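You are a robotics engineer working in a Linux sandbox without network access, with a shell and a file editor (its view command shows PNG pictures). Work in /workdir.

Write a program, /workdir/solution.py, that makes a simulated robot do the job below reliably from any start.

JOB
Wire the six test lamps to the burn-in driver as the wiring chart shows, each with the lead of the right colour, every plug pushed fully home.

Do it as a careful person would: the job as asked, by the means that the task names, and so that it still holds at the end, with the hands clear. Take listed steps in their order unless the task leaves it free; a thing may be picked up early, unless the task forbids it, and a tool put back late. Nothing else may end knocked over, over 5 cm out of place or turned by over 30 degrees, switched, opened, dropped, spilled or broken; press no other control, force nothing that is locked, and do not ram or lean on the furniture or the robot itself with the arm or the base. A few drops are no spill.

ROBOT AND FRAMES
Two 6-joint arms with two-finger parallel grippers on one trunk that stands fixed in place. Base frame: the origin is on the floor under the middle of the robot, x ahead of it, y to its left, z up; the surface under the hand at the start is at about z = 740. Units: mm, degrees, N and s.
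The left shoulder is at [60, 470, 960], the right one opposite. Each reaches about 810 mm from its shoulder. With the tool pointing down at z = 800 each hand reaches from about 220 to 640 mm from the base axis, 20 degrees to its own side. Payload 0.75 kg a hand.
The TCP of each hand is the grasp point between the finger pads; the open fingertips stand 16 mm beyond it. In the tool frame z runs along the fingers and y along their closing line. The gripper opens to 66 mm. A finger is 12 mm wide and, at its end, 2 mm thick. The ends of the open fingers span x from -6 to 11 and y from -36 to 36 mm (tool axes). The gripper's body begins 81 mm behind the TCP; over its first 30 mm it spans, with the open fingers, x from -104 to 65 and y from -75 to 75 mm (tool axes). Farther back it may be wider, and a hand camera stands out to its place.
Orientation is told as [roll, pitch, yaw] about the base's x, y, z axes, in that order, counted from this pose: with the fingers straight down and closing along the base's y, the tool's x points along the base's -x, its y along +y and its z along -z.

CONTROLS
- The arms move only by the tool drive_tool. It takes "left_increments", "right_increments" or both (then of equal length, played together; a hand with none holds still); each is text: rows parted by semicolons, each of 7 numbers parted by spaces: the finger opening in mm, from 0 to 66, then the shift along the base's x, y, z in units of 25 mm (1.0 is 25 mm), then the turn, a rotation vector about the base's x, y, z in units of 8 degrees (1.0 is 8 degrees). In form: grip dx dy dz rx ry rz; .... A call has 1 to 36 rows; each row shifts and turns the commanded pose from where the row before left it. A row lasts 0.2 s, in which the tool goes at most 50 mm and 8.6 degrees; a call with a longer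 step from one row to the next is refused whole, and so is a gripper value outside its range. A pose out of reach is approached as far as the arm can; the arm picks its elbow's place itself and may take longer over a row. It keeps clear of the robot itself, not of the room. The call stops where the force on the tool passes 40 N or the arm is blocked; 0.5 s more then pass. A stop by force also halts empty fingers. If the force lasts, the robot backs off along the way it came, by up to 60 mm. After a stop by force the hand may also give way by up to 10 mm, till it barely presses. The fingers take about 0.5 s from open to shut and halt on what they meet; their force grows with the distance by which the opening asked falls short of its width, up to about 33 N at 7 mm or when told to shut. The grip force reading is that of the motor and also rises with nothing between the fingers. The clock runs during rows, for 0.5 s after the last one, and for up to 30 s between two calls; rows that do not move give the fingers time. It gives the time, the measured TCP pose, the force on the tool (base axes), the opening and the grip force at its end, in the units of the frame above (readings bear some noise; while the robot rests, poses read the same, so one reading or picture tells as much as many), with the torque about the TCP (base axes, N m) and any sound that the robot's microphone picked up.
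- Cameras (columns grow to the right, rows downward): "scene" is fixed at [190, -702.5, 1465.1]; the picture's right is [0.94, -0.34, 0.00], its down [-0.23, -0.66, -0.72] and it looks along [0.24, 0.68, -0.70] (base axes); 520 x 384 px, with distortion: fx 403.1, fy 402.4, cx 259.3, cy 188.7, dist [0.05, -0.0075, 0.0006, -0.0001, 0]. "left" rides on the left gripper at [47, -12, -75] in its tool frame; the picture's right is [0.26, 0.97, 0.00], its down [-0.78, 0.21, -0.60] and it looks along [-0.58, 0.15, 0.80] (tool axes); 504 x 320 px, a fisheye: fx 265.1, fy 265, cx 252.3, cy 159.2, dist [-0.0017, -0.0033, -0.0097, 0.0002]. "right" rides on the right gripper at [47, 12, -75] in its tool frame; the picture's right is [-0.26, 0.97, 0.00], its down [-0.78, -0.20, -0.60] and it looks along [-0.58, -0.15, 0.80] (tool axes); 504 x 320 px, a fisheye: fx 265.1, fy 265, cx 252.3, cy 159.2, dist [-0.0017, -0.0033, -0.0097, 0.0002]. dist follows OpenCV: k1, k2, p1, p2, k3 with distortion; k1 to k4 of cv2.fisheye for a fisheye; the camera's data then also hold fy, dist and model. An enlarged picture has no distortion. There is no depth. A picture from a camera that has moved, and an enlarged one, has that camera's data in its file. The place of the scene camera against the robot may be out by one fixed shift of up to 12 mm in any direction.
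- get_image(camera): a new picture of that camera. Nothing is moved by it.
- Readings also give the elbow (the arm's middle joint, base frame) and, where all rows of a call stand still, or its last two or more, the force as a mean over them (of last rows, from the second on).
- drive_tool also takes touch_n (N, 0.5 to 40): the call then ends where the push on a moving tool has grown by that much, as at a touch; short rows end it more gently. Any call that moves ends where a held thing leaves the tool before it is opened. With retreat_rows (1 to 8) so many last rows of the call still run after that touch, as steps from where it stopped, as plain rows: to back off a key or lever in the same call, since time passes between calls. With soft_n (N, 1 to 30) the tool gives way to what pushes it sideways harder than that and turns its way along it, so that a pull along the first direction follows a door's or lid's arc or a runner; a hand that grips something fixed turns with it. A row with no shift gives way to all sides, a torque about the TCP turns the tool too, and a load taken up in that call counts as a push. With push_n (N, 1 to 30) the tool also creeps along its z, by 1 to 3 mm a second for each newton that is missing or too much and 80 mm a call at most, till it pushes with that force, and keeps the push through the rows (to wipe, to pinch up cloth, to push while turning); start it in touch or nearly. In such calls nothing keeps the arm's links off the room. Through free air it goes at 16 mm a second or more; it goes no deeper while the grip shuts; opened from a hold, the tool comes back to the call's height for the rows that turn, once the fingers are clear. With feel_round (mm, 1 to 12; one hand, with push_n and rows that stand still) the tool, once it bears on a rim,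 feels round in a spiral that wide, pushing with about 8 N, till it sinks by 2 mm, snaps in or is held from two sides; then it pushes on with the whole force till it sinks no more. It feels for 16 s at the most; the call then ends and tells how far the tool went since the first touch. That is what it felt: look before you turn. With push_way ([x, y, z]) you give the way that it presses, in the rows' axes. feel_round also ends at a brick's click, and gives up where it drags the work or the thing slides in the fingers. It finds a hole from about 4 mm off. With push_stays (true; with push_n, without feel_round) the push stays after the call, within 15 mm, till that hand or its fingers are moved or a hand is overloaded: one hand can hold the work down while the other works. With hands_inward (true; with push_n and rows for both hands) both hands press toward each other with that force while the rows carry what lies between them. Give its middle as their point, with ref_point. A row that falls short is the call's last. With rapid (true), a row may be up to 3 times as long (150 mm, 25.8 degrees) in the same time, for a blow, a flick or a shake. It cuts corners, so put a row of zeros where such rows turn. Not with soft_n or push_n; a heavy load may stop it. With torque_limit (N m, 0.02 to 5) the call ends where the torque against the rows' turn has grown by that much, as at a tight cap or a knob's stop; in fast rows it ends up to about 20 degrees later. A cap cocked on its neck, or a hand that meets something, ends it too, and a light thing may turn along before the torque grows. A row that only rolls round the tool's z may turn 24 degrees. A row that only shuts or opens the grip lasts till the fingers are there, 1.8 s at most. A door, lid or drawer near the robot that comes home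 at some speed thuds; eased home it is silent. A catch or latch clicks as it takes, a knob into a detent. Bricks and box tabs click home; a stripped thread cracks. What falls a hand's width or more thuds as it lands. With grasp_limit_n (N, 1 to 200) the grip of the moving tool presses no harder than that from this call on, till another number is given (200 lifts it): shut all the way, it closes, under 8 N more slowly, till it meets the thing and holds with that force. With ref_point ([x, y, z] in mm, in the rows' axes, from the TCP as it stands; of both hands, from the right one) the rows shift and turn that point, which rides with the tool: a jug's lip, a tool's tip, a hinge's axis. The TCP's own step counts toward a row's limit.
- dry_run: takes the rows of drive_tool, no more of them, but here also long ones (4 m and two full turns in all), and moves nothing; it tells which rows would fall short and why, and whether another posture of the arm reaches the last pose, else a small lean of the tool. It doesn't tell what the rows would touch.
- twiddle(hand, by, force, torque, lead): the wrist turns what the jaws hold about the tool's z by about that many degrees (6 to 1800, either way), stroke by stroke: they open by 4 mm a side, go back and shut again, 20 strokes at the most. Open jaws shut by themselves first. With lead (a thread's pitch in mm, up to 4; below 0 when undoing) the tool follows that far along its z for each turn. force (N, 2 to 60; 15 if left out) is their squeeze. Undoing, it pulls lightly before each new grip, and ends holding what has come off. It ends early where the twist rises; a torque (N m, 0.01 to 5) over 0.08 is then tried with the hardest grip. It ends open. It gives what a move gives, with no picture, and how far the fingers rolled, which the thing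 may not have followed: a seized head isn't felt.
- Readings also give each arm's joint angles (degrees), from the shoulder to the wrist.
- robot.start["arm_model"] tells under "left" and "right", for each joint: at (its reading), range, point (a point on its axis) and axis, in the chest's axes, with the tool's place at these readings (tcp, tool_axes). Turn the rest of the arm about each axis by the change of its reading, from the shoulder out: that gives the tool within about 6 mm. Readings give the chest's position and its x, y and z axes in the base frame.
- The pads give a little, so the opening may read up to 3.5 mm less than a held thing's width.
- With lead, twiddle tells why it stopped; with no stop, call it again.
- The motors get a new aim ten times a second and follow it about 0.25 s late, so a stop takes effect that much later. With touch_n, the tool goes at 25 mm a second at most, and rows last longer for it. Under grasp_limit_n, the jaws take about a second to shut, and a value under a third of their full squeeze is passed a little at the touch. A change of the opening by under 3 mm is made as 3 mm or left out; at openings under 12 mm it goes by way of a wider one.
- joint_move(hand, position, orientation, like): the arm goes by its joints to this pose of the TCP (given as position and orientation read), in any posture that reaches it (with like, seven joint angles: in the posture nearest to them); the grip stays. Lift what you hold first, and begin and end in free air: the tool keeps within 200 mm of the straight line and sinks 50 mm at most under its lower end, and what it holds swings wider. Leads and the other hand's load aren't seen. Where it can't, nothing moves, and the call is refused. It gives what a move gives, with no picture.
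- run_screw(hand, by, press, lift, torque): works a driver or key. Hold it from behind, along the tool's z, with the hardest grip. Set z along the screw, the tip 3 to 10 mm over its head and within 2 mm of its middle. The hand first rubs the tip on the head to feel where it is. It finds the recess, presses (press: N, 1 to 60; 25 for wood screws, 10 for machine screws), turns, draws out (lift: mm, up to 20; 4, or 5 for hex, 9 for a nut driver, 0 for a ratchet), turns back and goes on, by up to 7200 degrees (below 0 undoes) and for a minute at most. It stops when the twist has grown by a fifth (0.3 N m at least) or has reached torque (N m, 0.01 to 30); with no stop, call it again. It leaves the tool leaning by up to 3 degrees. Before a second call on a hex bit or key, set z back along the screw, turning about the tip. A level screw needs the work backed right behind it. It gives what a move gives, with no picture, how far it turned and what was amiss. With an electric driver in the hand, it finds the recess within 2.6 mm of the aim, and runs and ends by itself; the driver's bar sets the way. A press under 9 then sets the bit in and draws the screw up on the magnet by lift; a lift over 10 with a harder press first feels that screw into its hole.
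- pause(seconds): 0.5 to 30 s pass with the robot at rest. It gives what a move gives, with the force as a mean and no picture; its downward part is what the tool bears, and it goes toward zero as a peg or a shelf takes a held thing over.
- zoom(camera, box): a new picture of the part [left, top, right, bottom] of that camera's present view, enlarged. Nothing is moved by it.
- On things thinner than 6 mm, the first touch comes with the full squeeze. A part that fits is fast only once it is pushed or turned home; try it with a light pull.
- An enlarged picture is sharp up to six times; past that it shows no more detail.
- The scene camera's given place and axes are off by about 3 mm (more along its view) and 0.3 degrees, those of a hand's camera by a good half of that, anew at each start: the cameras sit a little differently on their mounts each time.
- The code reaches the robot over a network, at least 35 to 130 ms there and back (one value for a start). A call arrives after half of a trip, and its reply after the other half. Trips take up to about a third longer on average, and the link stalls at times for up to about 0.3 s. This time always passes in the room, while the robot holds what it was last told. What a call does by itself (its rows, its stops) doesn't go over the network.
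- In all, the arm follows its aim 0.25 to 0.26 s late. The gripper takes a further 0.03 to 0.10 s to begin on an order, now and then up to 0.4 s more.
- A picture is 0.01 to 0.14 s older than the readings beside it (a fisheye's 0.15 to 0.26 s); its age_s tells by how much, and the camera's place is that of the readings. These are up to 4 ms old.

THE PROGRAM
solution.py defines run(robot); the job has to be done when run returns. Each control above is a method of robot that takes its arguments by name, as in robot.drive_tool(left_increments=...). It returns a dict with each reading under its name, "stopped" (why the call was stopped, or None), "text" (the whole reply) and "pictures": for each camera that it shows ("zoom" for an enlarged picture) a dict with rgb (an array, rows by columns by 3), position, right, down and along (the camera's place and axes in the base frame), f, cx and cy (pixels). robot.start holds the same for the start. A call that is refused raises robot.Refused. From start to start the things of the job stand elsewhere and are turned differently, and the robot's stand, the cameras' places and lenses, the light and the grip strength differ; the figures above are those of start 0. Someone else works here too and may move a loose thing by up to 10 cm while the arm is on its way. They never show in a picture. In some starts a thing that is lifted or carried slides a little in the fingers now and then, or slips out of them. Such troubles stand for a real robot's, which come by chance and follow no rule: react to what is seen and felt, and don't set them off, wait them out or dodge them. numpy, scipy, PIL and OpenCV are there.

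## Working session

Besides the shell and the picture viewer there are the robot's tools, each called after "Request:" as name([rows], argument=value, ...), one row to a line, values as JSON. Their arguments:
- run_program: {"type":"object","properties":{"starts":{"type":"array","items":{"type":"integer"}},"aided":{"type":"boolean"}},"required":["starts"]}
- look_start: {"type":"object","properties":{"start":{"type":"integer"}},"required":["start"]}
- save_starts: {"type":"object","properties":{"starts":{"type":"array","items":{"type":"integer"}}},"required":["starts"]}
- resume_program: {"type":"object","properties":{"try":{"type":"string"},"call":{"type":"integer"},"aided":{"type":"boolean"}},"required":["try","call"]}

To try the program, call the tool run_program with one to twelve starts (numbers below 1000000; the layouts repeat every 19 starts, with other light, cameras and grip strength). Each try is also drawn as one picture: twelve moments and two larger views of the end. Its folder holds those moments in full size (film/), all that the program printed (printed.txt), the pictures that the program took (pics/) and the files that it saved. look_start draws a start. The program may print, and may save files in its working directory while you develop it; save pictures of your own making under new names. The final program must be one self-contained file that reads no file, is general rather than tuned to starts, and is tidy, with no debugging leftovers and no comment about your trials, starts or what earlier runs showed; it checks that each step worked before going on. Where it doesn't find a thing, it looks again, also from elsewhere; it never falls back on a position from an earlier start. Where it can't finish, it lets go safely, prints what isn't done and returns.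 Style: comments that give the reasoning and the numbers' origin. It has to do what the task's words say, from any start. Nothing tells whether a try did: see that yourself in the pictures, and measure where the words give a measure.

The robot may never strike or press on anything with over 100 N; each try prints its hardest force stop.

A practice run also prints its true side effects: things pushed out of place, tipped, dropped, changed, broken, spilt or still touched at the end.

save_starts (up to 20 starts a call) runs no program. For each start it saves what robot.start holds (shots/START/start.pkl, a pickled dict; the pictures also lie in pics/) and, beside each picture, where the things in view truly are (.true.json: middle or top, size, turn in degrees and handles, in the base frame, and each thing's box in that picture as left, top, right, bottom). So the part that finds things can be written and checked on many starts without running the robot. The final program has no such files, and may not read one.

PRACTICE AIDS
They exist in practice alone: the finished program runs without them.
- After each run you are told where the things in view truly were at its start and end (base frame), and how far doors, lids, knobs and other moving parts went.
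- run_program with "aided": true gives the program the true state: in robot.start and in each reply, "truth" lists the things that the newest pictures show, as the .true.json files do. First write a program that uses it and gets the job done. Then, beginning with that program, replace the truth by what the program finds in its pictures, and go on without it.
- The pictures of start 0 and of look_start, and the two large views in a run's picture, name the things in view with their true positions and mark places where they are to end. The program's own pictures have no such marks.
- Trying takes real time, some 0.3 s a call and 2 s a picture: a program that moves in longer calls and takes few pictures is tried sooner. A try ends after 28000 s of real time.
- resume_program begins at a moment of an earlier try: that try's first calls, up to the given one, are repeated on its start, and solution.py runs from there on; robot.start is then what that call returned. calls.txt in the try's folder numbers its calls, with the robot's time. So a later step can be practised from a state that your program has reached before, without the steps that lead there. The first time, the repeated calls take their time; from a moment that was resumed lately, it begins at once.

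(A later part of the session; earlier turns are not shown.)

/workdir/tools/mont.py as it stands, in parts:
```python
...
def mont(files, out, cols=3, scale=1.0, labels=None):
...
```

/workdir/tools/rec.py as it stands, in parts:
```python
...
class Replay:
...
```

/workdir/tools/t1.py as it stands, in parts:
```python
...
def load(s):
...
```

```bash
cd /workdir && cat tools/rec.py tools/mont.py tools/t4.py tools/an8.py; ls runs | tail -5; for s in 0 1 4; do echo == $s; cat runs/023_start$s/printed.txt | cut -c1-330 | head -40; done
```

```text
import pickle,numpy as np,time
np.set_printoptions(precision=2,suppress=True,linewidth=200)
class Rec:
    """robot proxy that records calls"""
    def __init__(s,r): s._r=r;s.start=r.start;s.Refused=r.Refused;s.log=[('start',{},r.start)]
    def __getattr__(s,n):
        def f(**k):
            x=getattr(s._r,n)(**k);s.log.append((n,k,x));return x
        return f
    def dump(s): pickle.dump(s.log,open('log.pkl','wb'))
class Replay:
    class Refused(Exception): pass
    def __init__(s,run): s.log=pickle.load(open(f'/workdir/runs/{run}/log.pkl','rb'));s.start=s.log[0][2];s.i=0
    def __getattr__(s,n):
        def f(**k):
            s.i+=1;m,_,x=s.log[s.i];assert m==n,(s.i,m,n);return x
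        return f
def save(obj,arms,tag):
    r=arms[0].robot
    for a in arms:a.robot=None
    pickle.dump(obj,open(f'state_{tag}.pkl','wb'))
    for a in arms:a.robot=r
    print('SAVED',tag,'call',len(r.log)-1)
def restore(R,f):
    obj=pickle.load(open('/workdir/runs/'+f,'rb'))
    for a in obj[0]: a.robot=R
    return obj
import sys, cv2, numpy as np
def mont(files, out, cols=3, scale=1.0, labels=None):
    ims=[cv2.imread(f) if isinstance(f,str) else f for f in files]
    ims=[cv2.resize(i,None,fx=scale,fy=scale,interpolation=cv2.INTER_CUBIC if scale>1 else cv2.INTER_AREA) for i in ims]
    h=max(i.shape[0] for i in ims); w=max(i.shape[1] for i in ims)
    rows=(len(ims)+cols-1)//cols
    M=np.zeros((rows*h,cols*w,3),np.uint8)
    for k,i in enumerate(ims):
        r,c=divmod(k,cols); M[r*h:r*h+i.shape[0],c*w:c*w+i.shape[1]]=i
        if labels: cv2.putText(M,str(labels[k]),(c*w+3,r*h+14),0,0.45,(0,255,255),1,cv2.LINE_AA)
    cv2.imwrite(out,M)
if __name__=="__main__":
    mont(sys.argv[4:],sys.argv[1],int(sys.argv[2]),float(sys.argv[3]),labels=[f[-22:] for f in sys.argv[4:]])
import sys; sys.path.insert(0,'/workdir/tools')
import core
from core import *
from rec import *
from scipy.optimize import minimize
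from scipy.ndimage import map_coordinates
D=[]
for run in('022_start0','022_start1'):
    arms,H,Zs=restore(None,run+'/state_z.pkl')
    for c,n,z,front,pitch,roll in Zs:
        a=z.arm;tcp,T=a.forward(z.joints+a.misreading(z.joints,a.errors));axes=T@hand_axes(pitch).T
        sm=cv2.GaussianBlur(np.log(z.rgb+20),(0,0),1.5)
        D.append((c,n,z,tcp+T@front,axes,edge_map(sm,0.06)))
del D[13]
def shapes(p):
    L,S,r0,r1,fl,co,ch=p
    C=np.vstack([np.array([(0,7,-fl),(0,7,fl),(0,co,co)])@turn(90*k*X) for k in range(4)])
    B=np.vstack([s*C-b*X for b,s in((0,ch),(1,1),(L-1,1),(L,ch))])
    return B,np.vstack([r0*CIRCLE-L*X,r1*CIRCLE-(L+S)*X]),np.vstack([2*CIRCLE-L*X,2*CIRCLE-(L+S+12)*X])
def score(d,sh,v):
    c,n,z,f,axes,E=d;A=axes@turn(-v[3]*Y);P=[cv2.convexHull(np.float32(z.project(f+axes@v[:3]+s@A.T)))[:,0] for s in sh]
    tot=0;w=0
    for i in(0,1):
        a=P[i];b=np.roll(a,-1,0);t=(np.arange(12)+.5)/12
        q=(a[:,None]+t[None,:,None]*(b-a)[:,None]).reshape(-1,2);l=np.repeat(np.linalg.norm(b-a,axis=1),12);u=np.repeat(unit(b-a),12,0)
        for j in range(3):
            if j!=i:
                aa=P[j];e=unit(np.roll(aa,-1,0)-aa);dist=((q[:,None]-aa)*np.c_[e[:,1],-e[:,0]]).sum(-1).max(1);l=l*np.clip(dist/2+.5,0,1)
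        e=[map_coordinates(E[...,k],q.T[::-1],order=1) for k in(0,1)]
        tot+=np.sum(l*(e[0]*(u[:,1]**2-u[:,0]**2)-e[1]*2*u[:,0]*u[:,1]));w+=l.sum()
    return tot/w
p=np.array([26,10.8,4.1,2.8,2.4,5.7,.87]);V=[]
for d in D:
    s,f,t=fit_outline(d[2],d[3],d[4],0);V.append(np.r_[(f-d[3])@d[4],t])
for it in range(5):
    sh=shapes(p)
    V=[minimize(lambda v:-score(d,sh,v),v,method='Nelder-Mead',options=dict(initial_simplex=v+np.vstack([np.zeros(4),np.diag([.4,.2,.4,1.5])]),xatol=.02,fatol=1e-4)).x for d,v in zip(D,V)]
    r=minimize(lambda p:-np.mean([score(d,shapes(p),v) for d,v in zip(D,V)]),p,method='Nelder-Mead',options=dict(initial_simplex=p+np.vstack([np.zeros(7),np.diag([.3,.6,.2,.1,.5,.1,.05])]),maxfev=250));p=r.x
    print(p,r.fun,np.median(V,0),flush=True)
for d,v in zip(D,V):print(d[0],d[1],v,score(d,shapes(p),v))
import sys; sys.path.insert(0,'/workdir/tools')
from core import *
from rec import *
import os
def series(run,hand):
    R=Replay(run);a=Arm(R,hand);a.robot=None;out=[];cmd=a.command;go=np.ones(6);lost=True
    for i,(n,k,x) in enumerate(R.log[1:],1):
        if n=='joint_move' and k['hand']==hand:
            cmd=[np.array(k['position']),Rotation.from_euler('xyz',k['orientation'],degrees=True).as_matrix()@TOOL_DOWN];a.note(x);continue
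        elif n=='drive_tool' and hand+'_increments' in k:
            qp=a.inverse(*cmd,a.read_joints);a.note(x)
            if x['stopped']: a.guess_command();cmd=a.command;lost=True;continue
            m=0
            for r in k[hand+'_increments'].split(';'):
                v=np.array(r.split(),float);cmd=[cmd[0]+25*v[1:4],turn(8*v[4:])@cmd[1]]
                if np.abs(v[1:]).max()>0:
                    qc=a.inverse(*cmd,qp);go=np.where(abs(qc-qp)>.02,np.sign(qc-qp),go);qp=qc;m+=1
        else: continue
        q=a.read_joints;p=a.forward(q)[0]
        if m<2 or (v[0]==0 and p[0]>503) or v[0]in(22,25): continue
        out.append((i,lost,cmd,q,go,a.weight(q),v[0]));lost=False
    return a,out
if __name__=='__main__':
  pickle.dump({(r,h):series(r,h) for r in sys.argv[1:] for h in('left','right')},open('tmp/lag.pkl','wb'))
022_start1
022_start4
023_start0
023_start1
023_start4
== 0
left (527.3,0.5,734.3) 1:5.6 2:4.1 C:3.0 A:2.9 B:2.7 4:1.3 5:1.0 3:0.8 t 38.1
right (531.3,0.5,743.2) 3:5.3 6:4.5 2:3.7 5:3.3 4:2.8 F:2.8 E:2.4 D:2.3 1:1.0 B:0.7 C:0.6 t 80.9
chart: {'red': ('1', 'B'), 'yellow': ('2', 'C'), 'blue': ('3', 'A'), 'green': ('5', 'F'), 'white': ('4', 'E'), 'black': ('6', 'D')}
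{'1': (445, 96), 'B': (446, 152), '2': (427, 8), 'C': (425, 257), '3': (472, -8), 'A': (474, 51), '5': (485, -97), 'F': (482, -157), '4': (391, -310), 'E': (402, -369), '6': (398, -215), 'D': (395, -266)}

#92 t124 green 5 r (485,-97,-2) c0.3 p30 o0.4 d(0.3,1.4,1.8) h0.59(2.0,-0.9,-1.5)3 b(0.0,-0.1) F7:4.0 F18:-2.2! 
#110 t147 blue 3 r (471,-8,0) c1.7 p35 o-1.3 d(0.8,0.7,0.9) h0.68(-3.4,-1.2,-1.2)2 b(-0.3,0.2) F7:4.8 F18:1.8 F0:2.1 F23:0.6 F0:0.5 F28:0.3 F0:0.8 F33:0.4 F0:0.7 I3:0.60(-1.8,0.4) F18:-1.2! I3:0.66(1.7,0.9) 
#147 t204 blue A l (469,44,-2) c0.7 p25 o-1.5 d(1.5,-6.3,13.0) the fingers do not get down beside the blue plug

#157 t216 blue A l (463,60,12) c0.8 p20 o-2.0 d(-0.8,-1.3,5.0) h0.80(0.9,1.7,-1.0)6 the plug has slid too far in the fingers
IA:0.13(20.5,13.8) 
#174 t242 white E r (404,-369,12) c0.6 p10 o0.7 d(-0.0,0.1,-0.7) h0.84(1.9,-0.6,-1.5)6 the plug has slid too far in the fingers
IE:0.06(4.1,-1.9) 
#190 t263 white E r (402,-372,16) c0.6 p10 o0.3 d(-1.1,-0.5,1.1) h0.74(2.3,-0.5,-2.6)5 b(0.2,0.1) F7:5.3 F18:0.3 F0:0.9 F23:-6.3 F0:-4.6 F28:-7.2! 
#227 t315 yellow 2 l (391,195,6) c0.8 p25 o-0.6 d(-0.1,-2.2,0.8) h0.89(-0.3,1.7,0.5)4 b(-0.6,0.7) F7:5.8 F18:-1.0! 
#246 t343 white 4 r (440,-268,16) c0.8 p15 o-1.0 d(0.1,0.2,0.9) h0.70(2.0,-0.9,-2.4)6 the plug has slid too far in the fingers
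I4:0.12(9.4,4.1) 
#262 t367 white 4 r (445,-264,18) c0.7 p15 o-0.7 d(-0.6,-0.7,1.8) h0.71(1.5,-0.8,-1.6)7 the plug has slid too far in the fingers
I4:0.12(9.3,4.4) 
#281 t396 red B l (445,113,6) c0.0 p20 o-1.4 d(0.3,-0.7,0.9) h0.92(1.8,1.6,-0.6)5 b(-0.5,-0.4) F7:5.1 F18:0.5 F0:0.8 F23:-3.4! 
#302 t427 green F r (483,-159,0) c0.1 p15 o-2.5 d(-0.2,-0.0,-0.1) h0.85(1.8,-0.7,-0.9)5 the plug has slid too far in the fingers
IF:0.07(16.1,-4.9) 
#318 t450 green F r (482,-160,0) c0.1 p15 o-2.0 d(0.2,0.9,4.4) h0.77(1.8,-0.7,-0.6)4 the plug has slid too far in the fingers
IF:0.08(16.8,-4.9) 
#335 t475 yellow C l (428,256,48) c0.1 p25 o-0.9 d(-0.3,-0.6,0.2) h0.95(0.8,1.3,-0.2)5 b(-0.4,0.1) F7:6.3 F18:1.7 F0:2.2 F23:-2.6! 
#356 t508 black D r (400,-253,-18) c0.0 p20 o-0.1 d(0.1,-0.1,-0.1) h0.72(1.5,-0.5,-1.2)3 b(0.4,-0.0) F7:5.1 F18:-0.2 F0:-0.2 F23:-3.6! 
#377 t539 blue A l (465,57,10) c0.8 p25 o-1.7 d(0.3,-0.5,1.5) h0.79(-0.8,1.5,0.3)2 b(0.8,-2.0) F7:6.7 F18:2.1 F0:2.9 F23:-2.4! no loose red plug was found for socket 1

#428 t609 green F r (480,-159,2) c0.1 p15 o-1.2 d(2.1,2.0,2.6) h0.75(1.5,-0.7,-0.9)2 the plug has slid too far in the fingers
IF:0.07(17.2,-5.2) 
#444 t633 green F r (478,-159,2) c0.1 p15 o-0.4 d(1.3,1.8,5.1) h0.69(1.8,-1.1,-1.9)4 the plug has slid too far in the fingers
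IF:0.06(16.7,-5.3) 
#460 t657 black 6 r (461,-182,4) c0.2 p20 o-1.0 d(2.3,0.7,2.4) h0.73(2.7,-0.7,-1.7)5 b(-0.4,1.3) F7:4.5 F18:0.9 F0:1.3 F23:-4.2! no loose red plug was found for socket 1

#512 t728 white 4 r (450,-259,18) c0.7 p15 o0.1 d(0.6,-0.3,-0.4) h0.73(1.6,-0.8,-2.5)5 the plug has slid too far in the fingers
I4:0.12(9.3,3.9) 
#528 t751 green F r (476,-160,6) c0.1 p15 o-1.0 d(0.5,-1.6,0.2) h0.82(2.3,-0.7,-0.2)5 the plug has slid too far in the fingers
IF:0.07(17.3,-5.9) 
#544 t775 white 4 r (449,-259,16) c0.7 p15 o-0.9 d(-1.3,-0.7,1.0) h0.72(2.6,-1.1,-1.7)7 the plug has slid too far in the fingers
I4:0.12(9.3,4.2) no loose green plug was found for socket F
== 1
left (538.9,-0.1,740.5) 1:4.4 2:3.7 C:3.3 A:3.0 B:2.3 3:1.3 5:1.1 4:0.8 6:0.5 t 37.3
right (538.2,-1.5,737.2) 3:4.7 6:4.6 5:3.8 4:3.4 2:3.2 F:2.9 E:2.6 D:2.5 1:0.8 t 78.8
chart: {'red': ('1', 'B'), 'yellow': ('2', 'C'), 'blue': ('3', 'A'), 'green': ('5', 'F'), 'white': ('4', 'E'), 'black': ('6', 'D')}
{'1': (431, 71), 'B': (439, 217), '2': (438, 6), 'C': (428, 246), '3': (478, -25), 'A': (502, 30), '5': (461, -116), 'F': (427, -411), '4': (481, -330), 'E': (487, -391), '6': (436, -216), 'D': (455, -273)}

#88 t114 green 5 r (461,-116,-2) c0.2 p25 o-1.1 d(0.1,0.8,0.2) h0.69(1.5,-0.6,-0.8)3 b(-0.6,-0.0) F7:4.0 F18:-2.6! 
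#106 t137 blue 3 l (478,-25,-22) c2.8 p35 o-2.7 d(0.4,-2.2,2.0) h0.68(-8.1,1.3,-0.9)1 b(0.2,0.8) F7:8.2 F18:6.3 F0:6.5 F23:6.3 F0:6.6 h0.74(0.3,-0.1,0.0)0 b(0.1,0.6) F7:6.3 F18:5.9 F0:6.7 h0.73(0.2,0.1,-0.2)0 b(-0.0,3.1) F7:7.9 F18:7.3 F0:8.1 h0.69(-0.2,-0.0,-0.5)-9 b(2.0,-2.2) F7:7.4 F18:5.4 F0:5.6 F23:5.4 F0:5.8 F28:5.4 F0:5.8
no loose blue plug was found for socket 3

#204 t276 black 6 r (436,-215,18) c0.3 p15 o-0.6 d(-1.4,-1.6,-0.1) h0.73(1.0,-0.5,-1.4)3 b(-0.4,0.2) F7:5.1 F18:0.7 F0:1.2 F23:-4.4! 
#225 t307 blue A l (504,40,0) c1.5 p30 o-2.7 d(0.3,-1.5,1.2) h0.82(-9.6,1.4,0.2)2 b(0.2,-1.9) F7:5.2 F18:4.7 F0:5.4 F23:4.6 F0:5.1 F28:4.4 F0:5.1 F33:4.5 F0:5.1 IA:0.34(-7.5,-4.2) no loose blue plug was found for socket A

#296 t406 yellow 2 l (392,198,-36) c2.0 p15 o-1.4 d(-0.1,-0.0,-0.0) h0.90(2.0,1.4,-0.8)5 the plug has slid too far in the fingers
I2:0.15(5.8,-3.5) 
#313 t434 white 4 r (480,-331,6) c0.6 p15 o-1.3 d(-0.5,-0.8,-0.3) h0.69(2.3,-0.3,-1.7)11 the plug has slid too far in the fingers
I4:0.12(9.4,4.7) 
#329 t457 white 4 r (487,-334,-20) c0.4 p20 o-0.4 d(-1.6,0.1,2.9) h0.78(-0.3,0.3,-0.6)0 b(-1.1,-0.4) F7:6.1 F18:-0.8! 
#348 t485 yellow C l (424,242,22) c0.1 p25 o-0.7 d(0.1,-0.3,-0.9) h0.93(1.3,1.0,-1.0)3 b(0.0,0.9) F7:6.1 F18:1.7 F0:1.7 F23:-2.3! 
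#368 t512 yellow 2 l (465,199,42) c1.0 p30 o5.7 d(0.3,-0.7,3.5) h0.78(0.4,1.0,-0.8)0 b(1.6,-0.0) F7:5.0 F18:-0.9! 
#392 t545 red B l (411,138,22) c0.0 p20 o-0.6 d(0.8,-0.3,0.4) h0.87(0.8,1.6,-1.0)3 b(0.0,0.5) F7:4.4 F18:-1.8! 
#410 t569 red 1 l (433,79,20) c0.7 p30 o-2.9 d(4.3,-5.9,12.2) the fingers do not get down beside the red plug

#421 t586 black D r (458,-273,-12) c0.1 p20 o-1.2 d(-0.7,0.0,-0.1) h0.71(0.9,-0.7,-1.3)2 b(-0.5,0.1) F7:4.5 F18:-2.6! 
#439 t610 white E l (482,-376,-58) cinf p10 the white plug lies out of reach

#441 t611 white E l (482,-376,-58) cinf p10 the white plug lies out of reach

#447 t617 green F r (460,-175,2) c0.1 p15 o-1.6 d(2.4,2.1,2.9) h0.76(6.9,-0.6,-1.8)7 the plug has slid too far in the fingers
IF:0.15(-12.3,17.7) 
#463 t639 white E l (480,-367,-58) cinf p10 the white plug lies out of reach

#465 t642 green F r (488,-179,32) c0.3 p20 o1.2 d(2.6,-0.4,6.6) h0.67(1.3,-0.5,-0.7)0 b(-0.4,-0.9) F7:6.7 F18:1.5 F0:2.3 F23:-3.5 F0:-2.7 F28:-7.4 F0:-6.5 F33:-8.0 F0:-6.9 IF:0.76(-1.4,1.4) F18:-2.1! IF:0.84(1.5,0.7) no loose blue plug was found for socket A

#538 t746 red 1 l (440,63,0) c0.6 p30 o-1.3 d(1.4,-3.8,7.3) the fingers closed to 3.1 mm, which is no plug

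#550 t765 blue 3 l (422,23,-66) c2.2 p30 o-2.7 d(-0.3,0.3,1.1) h0.68(-8.3,0.7,-0.9)0 b(1.4,1.2) F7:4.7 F18:3.7 F0:4.0 F23:3.5 F0:3.9 F28:3.7 F0:3.9 F33:3.7 F0:3.9 I3:0.19(9.1,5.0) 
#580 t819 red 1 l (464,51,-36) c0.7 p25 o-3.0 d(2.2,-0.8,2.8) h0.73(-9.2,1.1,-0.9)-3 b(1.1,-0.3) F7:6.0 F18:6.0 F0:6.1 F23:6.0 F0:6.5 F28:6.0 F0:6.6 h0.82(-1.3,0.3,-0.2)-6 b(1.1,-1.1) F7:6.7 F18:13.3 F0:13.4 h0.84(0.5,-0.2,0.2)9 the plug has slid too far in the fingers
I1:0.11(2.2,4.7) 
#619 t877 white E l (479,-365,-58) cinf p10 the white plug lies out of reach
no loose blue plug was found for socket 3
== 4
left (523.9,-0.9,744.0) 1:5.9 2:4.0 C:3.6 A:3.2 B:2.7 4:1.4 5:1.1 3:0.8 6:0.5 t 37.8
right (529.8,1.0,742.3) 3:5.4 6:4.6 4:3.4 5:3.3 2:2.9 F:2.8 E:2.6 D:2.5 1:1.0 C:0.5 t 79.6
chart: {'red': ('1', 'B'), 'yellow': ('2', 'C'), 'blue': ('3', 'A'), 'green': ('5', 'F'), 'white': ('4', 'E'), 'black': ('6', 'D')}
{'1': (417, 112), 'B': (431, 173), '2': (442, 224), 'C': (433, 271), '3': (395, -18), 'A': (428, 292), '5': (476, -129), 'F': (436, -395), '4': (430, -64), 'E': (444, -368), '6': (412, -183), 'D': (421, -241)}

#92 t120 white 4 r (438,-320,44) c0.8 p15 o1.5 d(-0.0,-0.6,-1.2) h0.74(2.1,-0.7,-1.5)5 the plug has slid too far in the fingers
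I4:0.12(9.8,4.4) 
#109 t150 red 1 l (414,99,-34) c0.6 p20 o-1.0 d(-0.8,1.0,-0.7) h0.83(2.8,1.3,-2.4)3 b(0.4,0.4) F7:5.5 F18:0.9 F0:0.8 F23:-5.1! 
#129 t180 yellow C l (423,262,48) c0.1 p25 o5.7 d(-0.6,-1.0,1.0) h0.87(2.1,1.2,-1.4)3 b(0.2,0.4) F7:4.1 F18:-2.6! 
#161 t222 blue A l (384,13,16) c0.7 p20 o0.9 d(-0.9,-0.4,1.4) h0.77(3.0,1.5,-2.8)5 b(0.1,-0.9) F7:4.7 F18:0.8 F0:1.2 F23:-5.4 F0:-5.0 F28:-9.4 F0:-7.0 STOP the left arm stopped: stopped in row 6 (left hand): the held thing left the tool; the commanded pose is now the measured one
IA:0.57(-7.1,-1.2) F18:4.7 F0:5.7 F23:1.2 F0:2.6 F28:-6.4 F0:-5.7 F33:-8.5 F0:-7.5 IA:0.88(-7.2,0.3) 
#205 t288 blue 3 l (402,-13,-60) cinf p10 TURN left 25 (442.8,-24.4,751.0) o-2.4 d(-0.9,-0.8,1.0) 
#219 t316 blue 3 l (459,-19,-38) cinf p10 TURN left 35 (417.8,-27.5,751.0) o-2.4 d(0.5,-0.4,1.3) 
#232 t344 yellow 2 l (450,230,66) c0.8 p25 o-0.1 d(0.3,1.0,0.5) h0.87(2.9,1.1,-2.1)5 b(1.4,0.0) F7:5.1 F18:-0.1 F0:-0.0 F23:-6.4! 
#252 t375 red B l (486,152,64) cinf p10 the red plug lies out of reach

#254 t377 red B l (486,151,64) cinf p10 the red plug lies out of reach

#257 t383 black D r (422,-241,20) c0.3 p10 o-1.4 d(1.1,1.5,-1.3) h0.62(1.6,-1.0,-1.5)3 the plug has slid too far in the fingers
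ID:0.15(17.4,-15.2) 
#273 t405 black D r (421,-240,26) c0.3 p10 o-1.2 d(-1.0,-0.3,1.0) h0.58(3.1,-1.3,-2.6)6 the plug has slid too far in the fingers
ID:0.07(4.5,-3.4) 
#289 t429 white E r (456,-356,-4) c0.3 p10 o-0.7 d(-0.2,0.6,-1.4) h0.73(-0.2,-0.2,1.4)6 the plug has slid too far in the fingers
IE:0.16(21.2,-1.0) 
#305 t450 white E r (456,-357,-4) c0.3 p10 o-0.2 d(-0.2,0.3,3.1) h0.74(0.7,-0.4,0.4)3 the plug has slid too far in the fingers
IE:0.06(3.9,-3.6) 
#333 t484 green F r (475,-128,2) c0.1 p20 o0.1 d(-0.4,-0.1,0.2) h0.75(2.4,-1.2,-1.3)4 b(0.5,-1.0) F7:5.9 F18:0.8 F0:0.7 F23:-4.6! 
#353 t513 black 6 r (413,-182,30) c0.4 p15 o0.1 d(1.0,0.0,1.7) h0.73(1.7,-1.1,-0.5)6 the plug has slid too far in the fingers
I6:0.10(-0.3,-12.0) 
#369 t536 green 5 r (422,-114,56) c0.4 p20 o-0.0 d(0.6,-0.8,1.4) h0.70(4.5,-1.3,-1.4)4 b(-1.1,1.7) F7:6.2 F18:1.1 F0:1.3 F23:-5.0 F0:-4.6 F28:-8.8! 
#391 t571 blue 3 l (427,-16,-48) cinf p10 TURN left 30 (465.5,-8.7,751.0) o-2.8 d(1.5,0.1,1.1) 
#404 t593 red B l (487,151,60) cinf p10 the red plug lies out of reach

#407 t598 black D r (431,-238,-4) c0.1 p20 o0.1 d(-0.9,1.7,0.4) h0.73(3.5,-1.1,-1.8)6 b(-0.5,0.8) F7:4.7 F18:1.5 F0:1.6 F23:-4.7 F0:-4.5 F28:-7.6 F0:-6.2 F33:-8.2 STOP the right arm stopped: stopped in row 4 (right hand): the held thing left the tool; the commanded pose is now the measured one
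ID:0.58(-3.8,-0.2) F18:-1.1! ID:0.68(-0.0,0.1) 
#444 t651 black 6 r (454,-165,12) c0.2 p20 o4.5 d(-0.2,-0.1,4.0) h0.71(4.1,-1.4,-2.2)7 b(-0.0,0.1) F7:5.1 F18:0.7 F0:1.1 F23:-7.1 F0:-3.8 STOP the right arm stopped: stopped in row 3 (right hand): the force on the tool passed its limit at 46 N (the readings are from after the stop); the commanded pose is now the measured one
I6:0.42(-10.1,2.4) F18:8.1 STOP the right arm stopped: stopped in row 3 (right hand): the held thing left the tool; the commanded pose is now the measured one
no loose black plug was found for socket 6

#512 t746 white E r (458,-358,-4) c0.3 p10 o0.6 d(0.7,-0.8,-0.2) h0.80(-0.5,-0.2,1.4)6 the plug has slid too far in the fingers
```

View /workdir/start0/pics/000_scene.png

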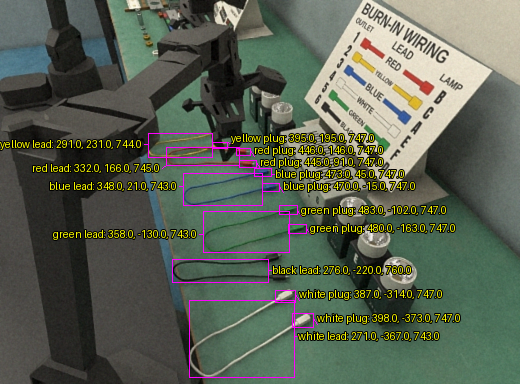

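```bash
cd /workdir && ls runs/023_start0 | grep -v -E 'hold_|insp_|state_' ; ls runs/023_start0/film; python3 -c "
from PIL import Image
print(Image.open('runs/023_start0/film.png').size)"; ls shots | head -30; cat tools/tk3.py; cat tools/plot.py
```

```text
calls.txt
film
film.png
log.pkl
pics
printed.txt
solution.py
zooms.pkl
00_0s.png
01_34s.png
02_72s.png
03_129s.png
04_180s.png
05_248s.png
06_349s.png
07_479s.png
08_625s.png
09_773s.png
10_905s.png
11_1014s.png
(1280, 1000)
0
1
10
11
12
13
14
15
16
17
18
2
3
4
5
6
7
8
9
import sys; sys.path.insert(0,'/workdir/tools')
from tk import *
np.set_printoptions(precision=3)
for s in (1,4):
  st,V,K=prep(s)
  for h in K:
    W=[c for c in V if c.h==h and not c.zoom];mp=np.array([c.mp for c in W]);r=Rot.from_matrix([c.mR for c in W]);m=r.mean()
    print(h,mp.mean(0),mp.std(0),(r*m.inv()).as_rotvec(degrees=True).std(0), np.std([c.q-np.array(c.r[h+'_joint angles'])[J6] for c in W],axis=0))
for s,h in [(s,'right') for s in (1,4,8)]:
    st,(Q,E,S,T)=data(s,h);K=Kin(st,h);A=[];b=[];JJ=[]
    for q,e,sd,t in zip(Q,E,S,T):
        if not sd[:3].all(): continue
        J=K.fk(q,True)[2]*np.r_[[np.pi/180]*3,1,1,1][:,None]
        A.append(np.c_[-np.eye(6),J*sd,(J*t)[:,1:5]]);b.append(J@e);JJ.append(J)
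    A=np.vstack(A);b=np.hstack(b);c=np.linalg.lstsq(A,b,rcond=1e-6)[0];r=(b-A@c).reshape(-1,6)
    print(s,len(r),'off',c[:6],'WD',c[6:12],'sag',c[12:],'res',r.std(0))
    rq=np.array([np.linalg.solve(J,x) for J,x in zip(JJ,r)]);print(rq.std(0))
import cv2, numpy as np
COL=[(200,0,0),(0,0,220),(0,150,0),(160,0,160),(0,140,200),(90,90,90)]
def plot(series,w=480,h=220,title='',dots=True,lines=True):
    im=np.full((h,w,3),255,np.uint8)
    S=[(np.arange(len(s)),np.array(s,float)) if not isinstance(s,tuple) else (np.array(s[0],float),np.array(s[1],float)) for s in series]
    x0=min(np.nanmin(s[0]) for s in S);x1=max(np.nanmax(s[0]) for s in S)+1e-9;y0=min(np.nanmin(s[1]) for s in S);y1=max(np.nanmax(s[1]) for s in S)+1e-9
    X=lambda x:45+(x-x0)/(x1-x0)*(w-55);Y=lambda y:h-18-(y-y0)/(y1-y0)*(h-36)
    for v in np.linspace(y0,y1,5):
        cv2.line(im,(45,int(Y(v))),(w-10,int(Y(v))),(225,225,225));cv2.putText(im,'%.4g'%v,(0,int(Y(v))+4),0,.35,(0,0,0),1,cv2.LINE_AA)
    for v in np.linspace(x0,x1,5): cv2.putText(im,'%.4g'%v,(int(X(v))-20,h-3),0,.35,(0,0,0),1,cv2.LINE_AA)
    for k,(x,y) in enumerate(S):
        ok=np.isfinite(y);P=np.c_[X(x[ok]),Y(y[ok])].round().astype(np.int32)
        if lines: cv2.polylines(im,[P],False,COL[k%6],1,cv2.LINE_AA)
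        if dots:
            for p in P: cv2.circle(im,tuple(map(int,p)),1 if lines else 2,COL[k%6],-1)
    cv2.putText(im,title,(50,12),0,.4,(0,0,0),1,cv2.LINE_AA)
    return im
```

View /workdir/runs/023_start0/film.png

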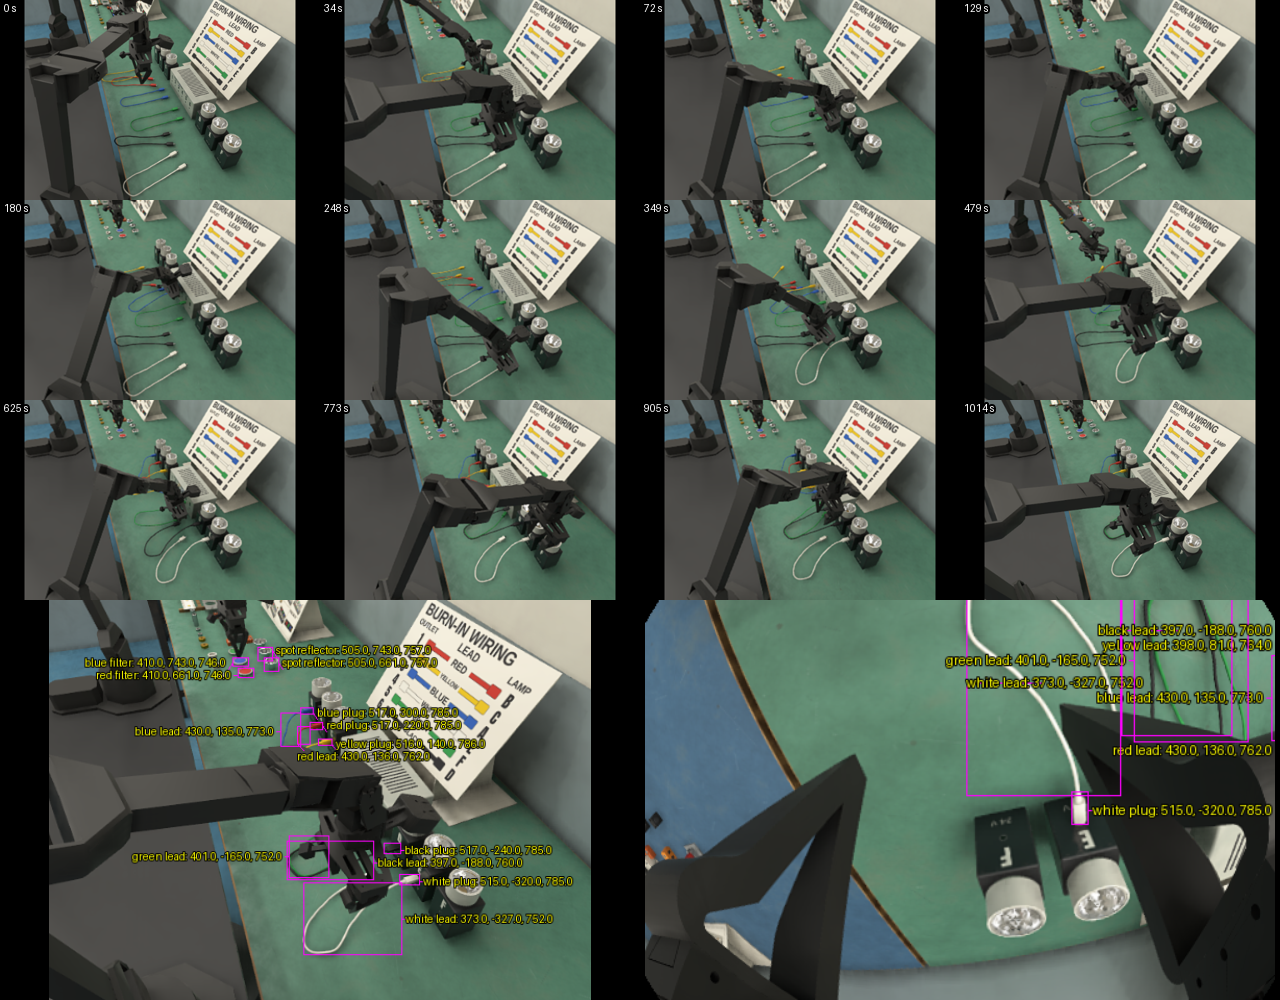

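```bash
cd /workdir && for s in 0 1 4; do echo == $s; tail -n 5 runs/023_start$s/printed.txt | cut -c1-400; tail -n 2 runs/023_start$s/calls.txt | cut -c1-200; done; python3 - <<'E'
import json,glob
for s in range(19):
    T={}
    for f in glob.glob(f'shots/{s}/**/*.true.json',recursive=True):
        d=json.load(open(f))
        if s==0 and not T: print(str(d)[:600])
        for t in (d if isinstance(d,list) else d.get('things',d)):
            if 'plug' in t['name']:
                p=t.get('middle') or t.get('top');T[(t['name'][:3],round(p[0]),round(p[1]))]=t
    print(s,' '.join('%s(%d,%d)'%k for k in sorted(T,key=lambda k:-k[2])))
E
```

```text
== 0
#658 t937 white 4 r (457,-259,10) c0.6 p15 o-1.3 d(-0.6,-0.6,-0.4) h0.72(1.5,-0.8,-2.0)6 the plug has slid too far in the fingers
I4:0.12(9.1,4.1) 
#674 t961 white 4 r (458,-259,8) c0.6 p15 o-0.9 d(0.1,-0.1,1.8) h0.71(2.4,-0.6,-1.7)6 the plug has slid too far in the fingers
I4:0.12(9.7,4.8) IF:0.07(16.9,-5.4) IE:1.08(-1.0,0.1) ID:0.67(0.4,0.2) I6:0.78(1.6,0.1) I5:0.73(0.6,-0.3) I4:0.12(9.1,4.0) I3:0.63(0.4,0.8) I2:0.87(-0.9,1.5) I1:0.11(-9.2,-3.6) IC:0.99(-0.1,1.4) IB:1.01(0.2,1.6) IA:0.93(0.3,1.6) Not done: no plug is home in 1, 4, F.
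t 1014.4 calls 714 heard [] snaps 9
712 1012.2 s zoom
713 1014.4 s drive_tool
== 1
#705 t996 white E l (480,-365,-58) cinf p10 the white plug lies out of reach

#707 t997 white E l (479,-365,-58) cinf p10 the white plug lies out of reach
IF:0.83(1.3,0.5) IE:0.08(4.4,0.9) ID:0.69(0.9,0.3) I6:0.63(2.6,0.8) I5:0.76(0.3,-0.3) I4:0.78(0.1,-0.3) I3:0.14(9.8,4.8) I2:0.88(-0.1,0.3) I1:0.11(2.5,4.8) IC:0.64(-0.5,-0.2) IB:0.94(-2.3,0.4) IA:0.31(-7.6,-4.8) Not done: no plug is home in 1, 3, A, E.
t 1026.5 calls 733 heard [] snaps 8
731 1024.4 s zoom
732 1026.5 s drive_tool
== 4
#771 t1130 red B l (488,150,62) cinf p10 the red plug lies out of reach

#773 t1132 red B l (488,150,62) cinf p10 the red plug lies out of reach
IF:0.76(-0.4,0.6) IE:1.04(-0.3,0.0) ID:0.69(0.7,-0.2) I6:0.33(-2.3,3.1) I5:0.66(0.3,-0.5) I4:0.66(-0.5,-0.7) I3:0.10(7.4,4.6) I2:0.81(0.3,1.3) I1:0.73(-0.7,1.6) IC:0.75(0.7,0.3) IB:0.06(5.1,4.0) IA:0.32(-8.4,-2.0) Not done: no plug is home in 3, 6, A, B.
t 1165.6 calls 800 heard [] snaps 8
798 1163.5 s zoom
799 1165.6 s drive_tool
{'time_s': 0.0, 'things': [{'name': 'red lead', 'centre': [332.0, 166.0, 745.0], 'corners': [[427.0, 156.0, 748.0], [258.0, 213.0, 743.0], [248.0, 174.0, 742.0], [426.0, 101.0, 747.0]], 'top_z': 749.0, 'box': [166, 147, 239, 165]}, {'name': 'red plug', 'centre': [446.0, 146.0, 747.0], 'size': [14.0, 14.0, 46.0], 'yaw': -117.0, 'tilt': 87, 'foot_top_z': [739.0, 755.0], 'box': [236, 148, 250, 155]}, {'name': 'red plug', 'centre': [445.0, 91.0, 747.0], 'size': [14.0, 14.0, 46.0], 'yaw': -116.0, 'tilt': 90, 'foot_top_z': [740.0, 754.0], 'box': [239, 160, 256, 167]}, {'name': 'yellow lead', 'centreTraceback (most recent call last):
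  File "<stdin>", line 9, in <module>
TypeError: 'NoneType' object is not subscriptable
```

```bash
cd /workdir && python3 - <<'E'
import json,glob
for s in range(19):
    T={}
    for f in glob.glob(f'shots/{s}/**/*.true.json',recursive=True):
        d=json.load(open(f))
        for t in d['things']:
            if 'plug' in t['name']:
                p=t['centre'];T[(t['name'][:3],round(p[0]),round(p[1]),round((t['yaw']+90+180)%360-180))]=t
    print(s,' '.join('%s(%d,%d,%d)'%k for k in sorted(T,key=lambda k:-k[2])))
E
python3 - <<'E'
import sys; sys.path.insert(0,'/workdir/tools')
from core import *
from rec import *
R=Replay('023_start4')
for i,(n,k,x) in enumerate(R.log[:110]):
    if x.get('truth'): print(i,n,[t['name'] for t in x['truth']][:6]) if i>85 else None
print([t for t in R.log[91][2]['truth'] if 'lead' in t['name']][:2])
print(R.log[100][2]['text'])
E
```

```text
0 yel(430,257,0) yel(395,195,6) red(446,146,-27) red(445,91,-26) blu(473,45,-3) blu(470,-15,-3) gre(483,-102,-1) gre(480,-163,-2) whi(387,-314,11) whi(398,-373,11)
1 yel(420,249,-36) yel(385,200,-36) red(402,140,18) red(421,84,18) blu(493,43,-22) blu(471,-13,-22) gre(456,-103,0) gre(455,-163,0) whi(480,-318,7) whi(488,-378,7)
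2 yel(480,318,0) yel(479,258,0) red(469,157,-27) red(442,104,-27) blu(442,48,-19) blu(423,-9,-19) gre(404,-71,-3) gre(401,-131,-3) whi(440,-308,-17) whi(423,-365,-17)
3 yel(409,296,-21) yel(387,240,-22) red(482,176,1) red(483,116,0) blu(451,48,-6) blu(443,-12,-7) gre(423,-50,-19) gre(413,-110,-21) whi(457,-348,-4) whi(465,-409,-11)
4 yel(434,279,15) yel(444,232,28) red(434,167,-35) red(418,107,-34) blu(390,20,17) blu(395,-24,20) gre(470,-76,8) gre(474,-135,0) whi(433,-325,-136) whi(438,-373,179)
5 yel(442,247,9) yel(449,189,6) red(401,121,-23) red(384,75,-22) blu(421,16,19) blu(434,-36,13) gre(415,-106,-8) gre(416,-162,-11) whi(437,-356,-14) whi(423,-414,-14)
6 yel(478,284,0) yel(478,224,-1) red(413,176,32) red(449,125,33) blu(465,55,-34) blu(422,6,-32) gre(423,-71,-9) gre(413,-131,-9) whi(477,-353,5) whi(481,-413,5)
7 yel(431,292,-8) yel(422,232,-8) red(470,183,-7) red(463,123,-7) blu(409,63,13) blu(422,4,13) gre(438,-71,4) gre(442,-131,4) whi(435,-331,3) whi(438,-391,3)
8 yel(432,274,-16) yel(415,216,-16) red(468,171,13) red(482,112,13) blu(406,39,8) blu(414,-21,8) gre(403,-73,21) gre(425,-129,21) whi(485,-338,-9) whi(475,-397,-9)
9 yel(484,316,-25) yel(459,261,-25) red(434,137,1) red(411,67,-4) blu(441,33,-11) blu(430,-24,-17) gre(486,-97,3) gre(488,-155,-1) whi(440,-359,8) whi(449,-418,8)
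10 yel(465,323,-22) yel(443,267,-22) red(444,173,29) red(472,120,28) blu(437,48,8) blu(442,-2,7) gre(437,-62,10) gre(448,-122,10) whi(409,-298,20) whi(429,-355,20)
11 yel(444,319,19) yel(463,263,19) red(420,138,2) red(422,78,2) blu(451,13,11) blu(463,-46,11) gre(468,-99,2) gre(470,-159,2) whi(464,-291,-3) whi(460,-351,-3)
12 yel(447,304,7) yel(454,244,7) red(387,165,24) red(415,113,22) blu(423,41,-3) blu(417,-19,-6) gre(472,-67,-4) gre(468,-127,-4) whi(408,-337,-17) whi(410,-389,-13)
13 yel(384,257,18) yel(403,200,19) red(441,148,-19) red(412,92,-11) blu(467,45,5) blu(472,-14,5) gre(465,-80,7) gre(472,-140,7) whi(358,-315,39) whi(395,-362,38)
14 yel(401,293,-25) yel(375,239,-25) red(423,162,20) red(444,106,20) blu(418,64,11) blu(429,5,11) gre(455,-45,13) gre(468,-103,13) whi(461,-317,6) whi(468,-377,6)
15 yel(392,250,-19) yel(372,193,-19) red(464,170,5) red(468,110,5) blu(410,40,16) blu(417,-1,4) gre(480,-14,-1) gre(478,-74,-2) whi(460,-290,1) whi(460,-350,1)
16 yel(386,267,-32) yel(354,216,-32) red(416,165,2) red(418,105,2) blu(482,25,-4) blu(478,-35,-4) gre(472,-103,7) gre(487,-144,7) whi(463,-335,-7) whi(456,-394,-7)
17 yel(445,274,-1) yel(444,213,-1) red(413,133,-11) red(401,74,-11) blu(400,23,16) blu(419,-33,15) gre(420,-79,-16) gre(407,-137,-10) whi(443,-355,-8) whi(434,-414,-8)
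18 yel(430,290,3) yel(432,230,3) red(440,181,-9) red(431,121,-9) blu(494,92,-18) blu(475,35,-18) gre(431,-106,9) gre(435,-165,4) whi(437,-308,16) whi(454,-366,16)
86 drive_tool ['red lead', 'red plug', 'red plug', 'yellow lead', 'yellow plug', 'yellow plug']
87 get_image ['red lead', 'red plug', 'red plug', 'yellow lead', 'yellow plug', 'yellow plug']
88 drive_tool ['red lead', 'red plug', 'red plug', 'yellow lead', 'yellow plug', 'yellow plug']
89 get_image ['red lead', 'red plug', 'red plug', 'yellow lead', 'yellow plug', 'yellow plug']
90 drive_tool ['red lead', 'red plug', 'red plug', 'yellow lead', 'yellow plug', 'yellow plug']
91 get_image ['red lead', 'red plug', 'red plug', 'yellow lead', 'yellow plug', 'yellow plug']
92 drive_tool ['red lead', 'red plug', 'red plug', 'yellow lead', 'yellow plug', 'yellow plug']
93 get_image ['red lead', 'red plug', 'red plug', 'yellow lead', 'yellow plug', 'yellow plug']
94 drive_tool ['red lead', 'red plug', 'red plug', 'yellow lead', 'yellow plug', 'yellow plug']
95 drive_tool ['red lead', 'red plug', 'red plug', 'yellow lead', 'yellow plug', 'yellow plug']
96 drive_tool ['red lead', 'red plug', 'red plug', 'yellow lead', 'yellow plug', 'yellow plug']
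97 drive_tool ['red lead', 'red plug', 'red plug', 'yellow lead', 'yellow plug', 'yellow plug']
98 drive_tool ['red lead', 'red plug', 'red plug', 'yellow lead', 'yellow plug', 'yellow plug']
99 zoom ['red lead', 'red plug', 'red plug', 'yellow lead', 'yellow plug', 'yellow plug']
100 drive_tool ['red lead', 'red plug', 'red plug', 'yellow lead', 'yellow plug', 'yellow plug']
101 drive_tool ['red lead', 'red plug', 'red plug', 'yellow lead', 'yellow plug', 'yellow plug']
102 drive_tool ['red lead', 'red plug', 'red plug', 'yellow lead', 'yellow plug', 'yellow plug']
103 drive_tool ['red lead', 'red plug', 'red plug', 'yellow lead', 'yellow plug', 'yellow plug']
104 drive_tool ['red lead', 'red plug', 'red plug', 'yellow lead', 'yellow plug', 'yellow plug']
105 zoom ['red lead', 'red plug', 'red plug', 'yellow lead', 'yellow plug', 'yellow plug']
106 drive_tool ['red lead', 'red plug', 'red plug', 'yellow lead', 'yellow plug', 'yellow plug']
107 drive_tool ['red lead', 'red plug', 'red plug', 'yellow lead', 'yellow plug', 'yellow plug']
108 get_image ['red lead', 'red plug', 'red plug', 'yellow lead', 'yellow plug', 'yellow plug']
109 drive_tool ['red lead', 'red plug', 'red plug', 'yellow lead', 'yellow plug', 'yellow plug']
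[{'name': 'red lead', 'centre': [318.0, 196.0, 745.0], 'corners': [[417.0, 179.0, 748.0], [252.0, 250.0, 742.0], [234.0, 214.0, 746.0], [401.0, 118.0, 747.0]], 'top_z': 748.0}, {'name': 'yellow lead', 'centre': [324.0, 213.0, 744.0], 'corners': [[426.0, 222.0, 747.0], [414.0, 274.0, 747.0], [246.0, 212.0, 743.0], [256.0, 165.0, 742.0]], 'top_z': 747.0}]
time_s: 137.7
left_position: [352.8, 400.3, 957.3]
left_orientation: [2.8, -0.1, 0.7]
left_contact_force: [13.6, -2.9, -0.6]
left_moment: [-0.22, -0.33, 0.04]
left_gripper_width: 65.9
left_grip_force: 0.0
left_joint angles: [15.2, -6.9, 0.0, 118.0, -2.9, 69.6, 16.8]
left_elbow: [82.0, 463.9, 1265.0]
right_position: [430.0, -327.1, 759.2]
right_orientation: [0.2, -12.7, 46.4]
right_contact_force: [4.1, 2.6, 5.2]
right_moment: [-0.1, 0.41, 0.11]
right_gripper_width: 12.6
right_grip_force: 32.8
right_joint angles: [18.0, 26.7, 0.0, 118.8, 15.2, 24.2, -41.7]
right_elbow: [239.1, -412.0, 1200.9]
right joints allow a turn about the tool's z of: [220.0, -130.0]
chest position: [-0.0, 0.1, 960.1]
chest axes: [[1.0, 0.0, 0.0], [0.0, 1.0, 0.0], [0.0, 0.0, 1.0]]
```

```bash
cd /workdir && cat > tools/pic.py <<'E'
import sys; sys.path.insert(0,'/workdir/tools')
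from rec import *
from mont import mont
def plugs(x,c=''): return ' '.join('%s(%d,%d,%d|%d,%d)'%(t['name'][:3],*t['centre'],(t['yaw']+270)%360-180,t.get('tilt',0)) for t in x.get('truth') or [] if t['name'].endswith('plug') and t['name'].startswith(c))
if __name__=='__main__':
    ims=[];L=[]
    for a in sys.argv[1:]:
        if 'start' in a: R=Replay(a);run=a;continue
        i=int(a)
        while not R.log[i][2].get('pictures'): i+=1
        P=R.log[i][2]['pictures'];k=R.log[i][1].get('camera');p=P.get('zoom') or P.get(k) or list(P.values())[0]
        ims.append(np.ascontiguousarray(np.uint8(p['rgb'])[...,::-1]));L.append(f'{run} {i}');print(run,i,plugs(R.log[i][2]))
    mont(ims,'/workdir/tmp/m.png',min(len(ims),3 if len(ims)>4 else 2),1.0,L)
E
grep -c . runs/023_start0/calls.txt; sed -n '392,402p' runs/023_start0/calls.txt | cut -c1-60; python3 - <<'E'
import sys; sys.path.insert(0,'/workdir/tools')
from rec import *
R=Replay('023_start0')
for i in (100,101,102,397,398,399): print(i,R.log[i][0],list(R.log[i][2].get('pictures',{})))
E
```

```text
713
392 563.2 s drive_tool
393 565.2 s drive_tool
394 566.7 s drive_tool
395 569.3 s drive_tool
396 569.4 s get_image
397 571.4 s drive_tool
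398 571.5 s get_image
399 573.7 s drive_tool
400 573.9 s get_image
401 576.4 s drive_tool
402 576.5 s get_image
100 drive_tool []
101 drive_tool []
102 drive_tool []
397 drive_tool []
398 get_image ['left']
399 drive_tool []
```

```bash
cd /workdir && python3 tools/pic.py 023_start0 396 398 023_start1 180 270 410 023_start4 251
```

```text
023_start0 396 red(517,220,785|-179,90) red(515,51,748|126,90) yel(516,140,786|0,88) yel(516,10,785|-2,90) blu(517,300,785|0,90) blu(517,-30,785|0,91) whi(446,-264,747|18,90) whi(515,-320,785|-1,89) gre(516,-110,785|1,89) gre(478,-164,747|2,90)
023_start0 398 red(517,220,785|-179,90) red(515,51,748|126,90) yel(516,140,786|0,88) yel(516,10,785|-2,90) blu(517,300,785|0,90) blu(517,-30,785|0,91) whi(446,-264,747|18,90) whi(515,-320,785|-1,89) gre(516,-110,785|1,89) gre(478,-164,747|2,90)
023_start1 181 red(402,141,747|18,90) red(421,84,747|18,90) yel(420,249,747|-36,90) yel(385,200,747|-36,90) blu(495,43,747|1,90) blu(511,-27,775|-19,117) whi(480,-318,747|7,90) whi(488,-378,747|7,90) gre(456,-164,747|1,90) bla(433,-204,747|20,90)
023_start1 272 red(402,140,747|18,90) red(421,85,747|17,90) yel(420,249,747|-36,90) yel(385,201,747|-36,90) blu(510,297,782|8,97) blu(506,24,747|-27,90) whi(480,-318,747|7,90) whi(488,-378,747|7,90) gre(456,-164,747|1,90) bla(517,-150,785|0,90)
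023_start1 411 red(516,220,786|0,88) red(424,82,747|20,91) yel(516,140,785|1,89) yel(516,11,785|-2,89) blu(510,297,782|8,97) blu(423,24,750|-63,72) whi(516,-71,786|1,88) whi(486,-369,747|-55,90) gre(517,-110,785|0,89) gre(456,-164,747|1,90)
023_start4 251 red(489,160,749|62,81) red(516,51,784|-3,92) yel(516,140,785|1,90) yel(517,10,785|0,89) blu(510,297,779|7,104) blu(428,-23,747|-50,89) whi(434,-327,747|-137,90) whi(450,-362,748|176,97) gre(470,-76,747|8,90) gre(474,-135,747|0,90)
```

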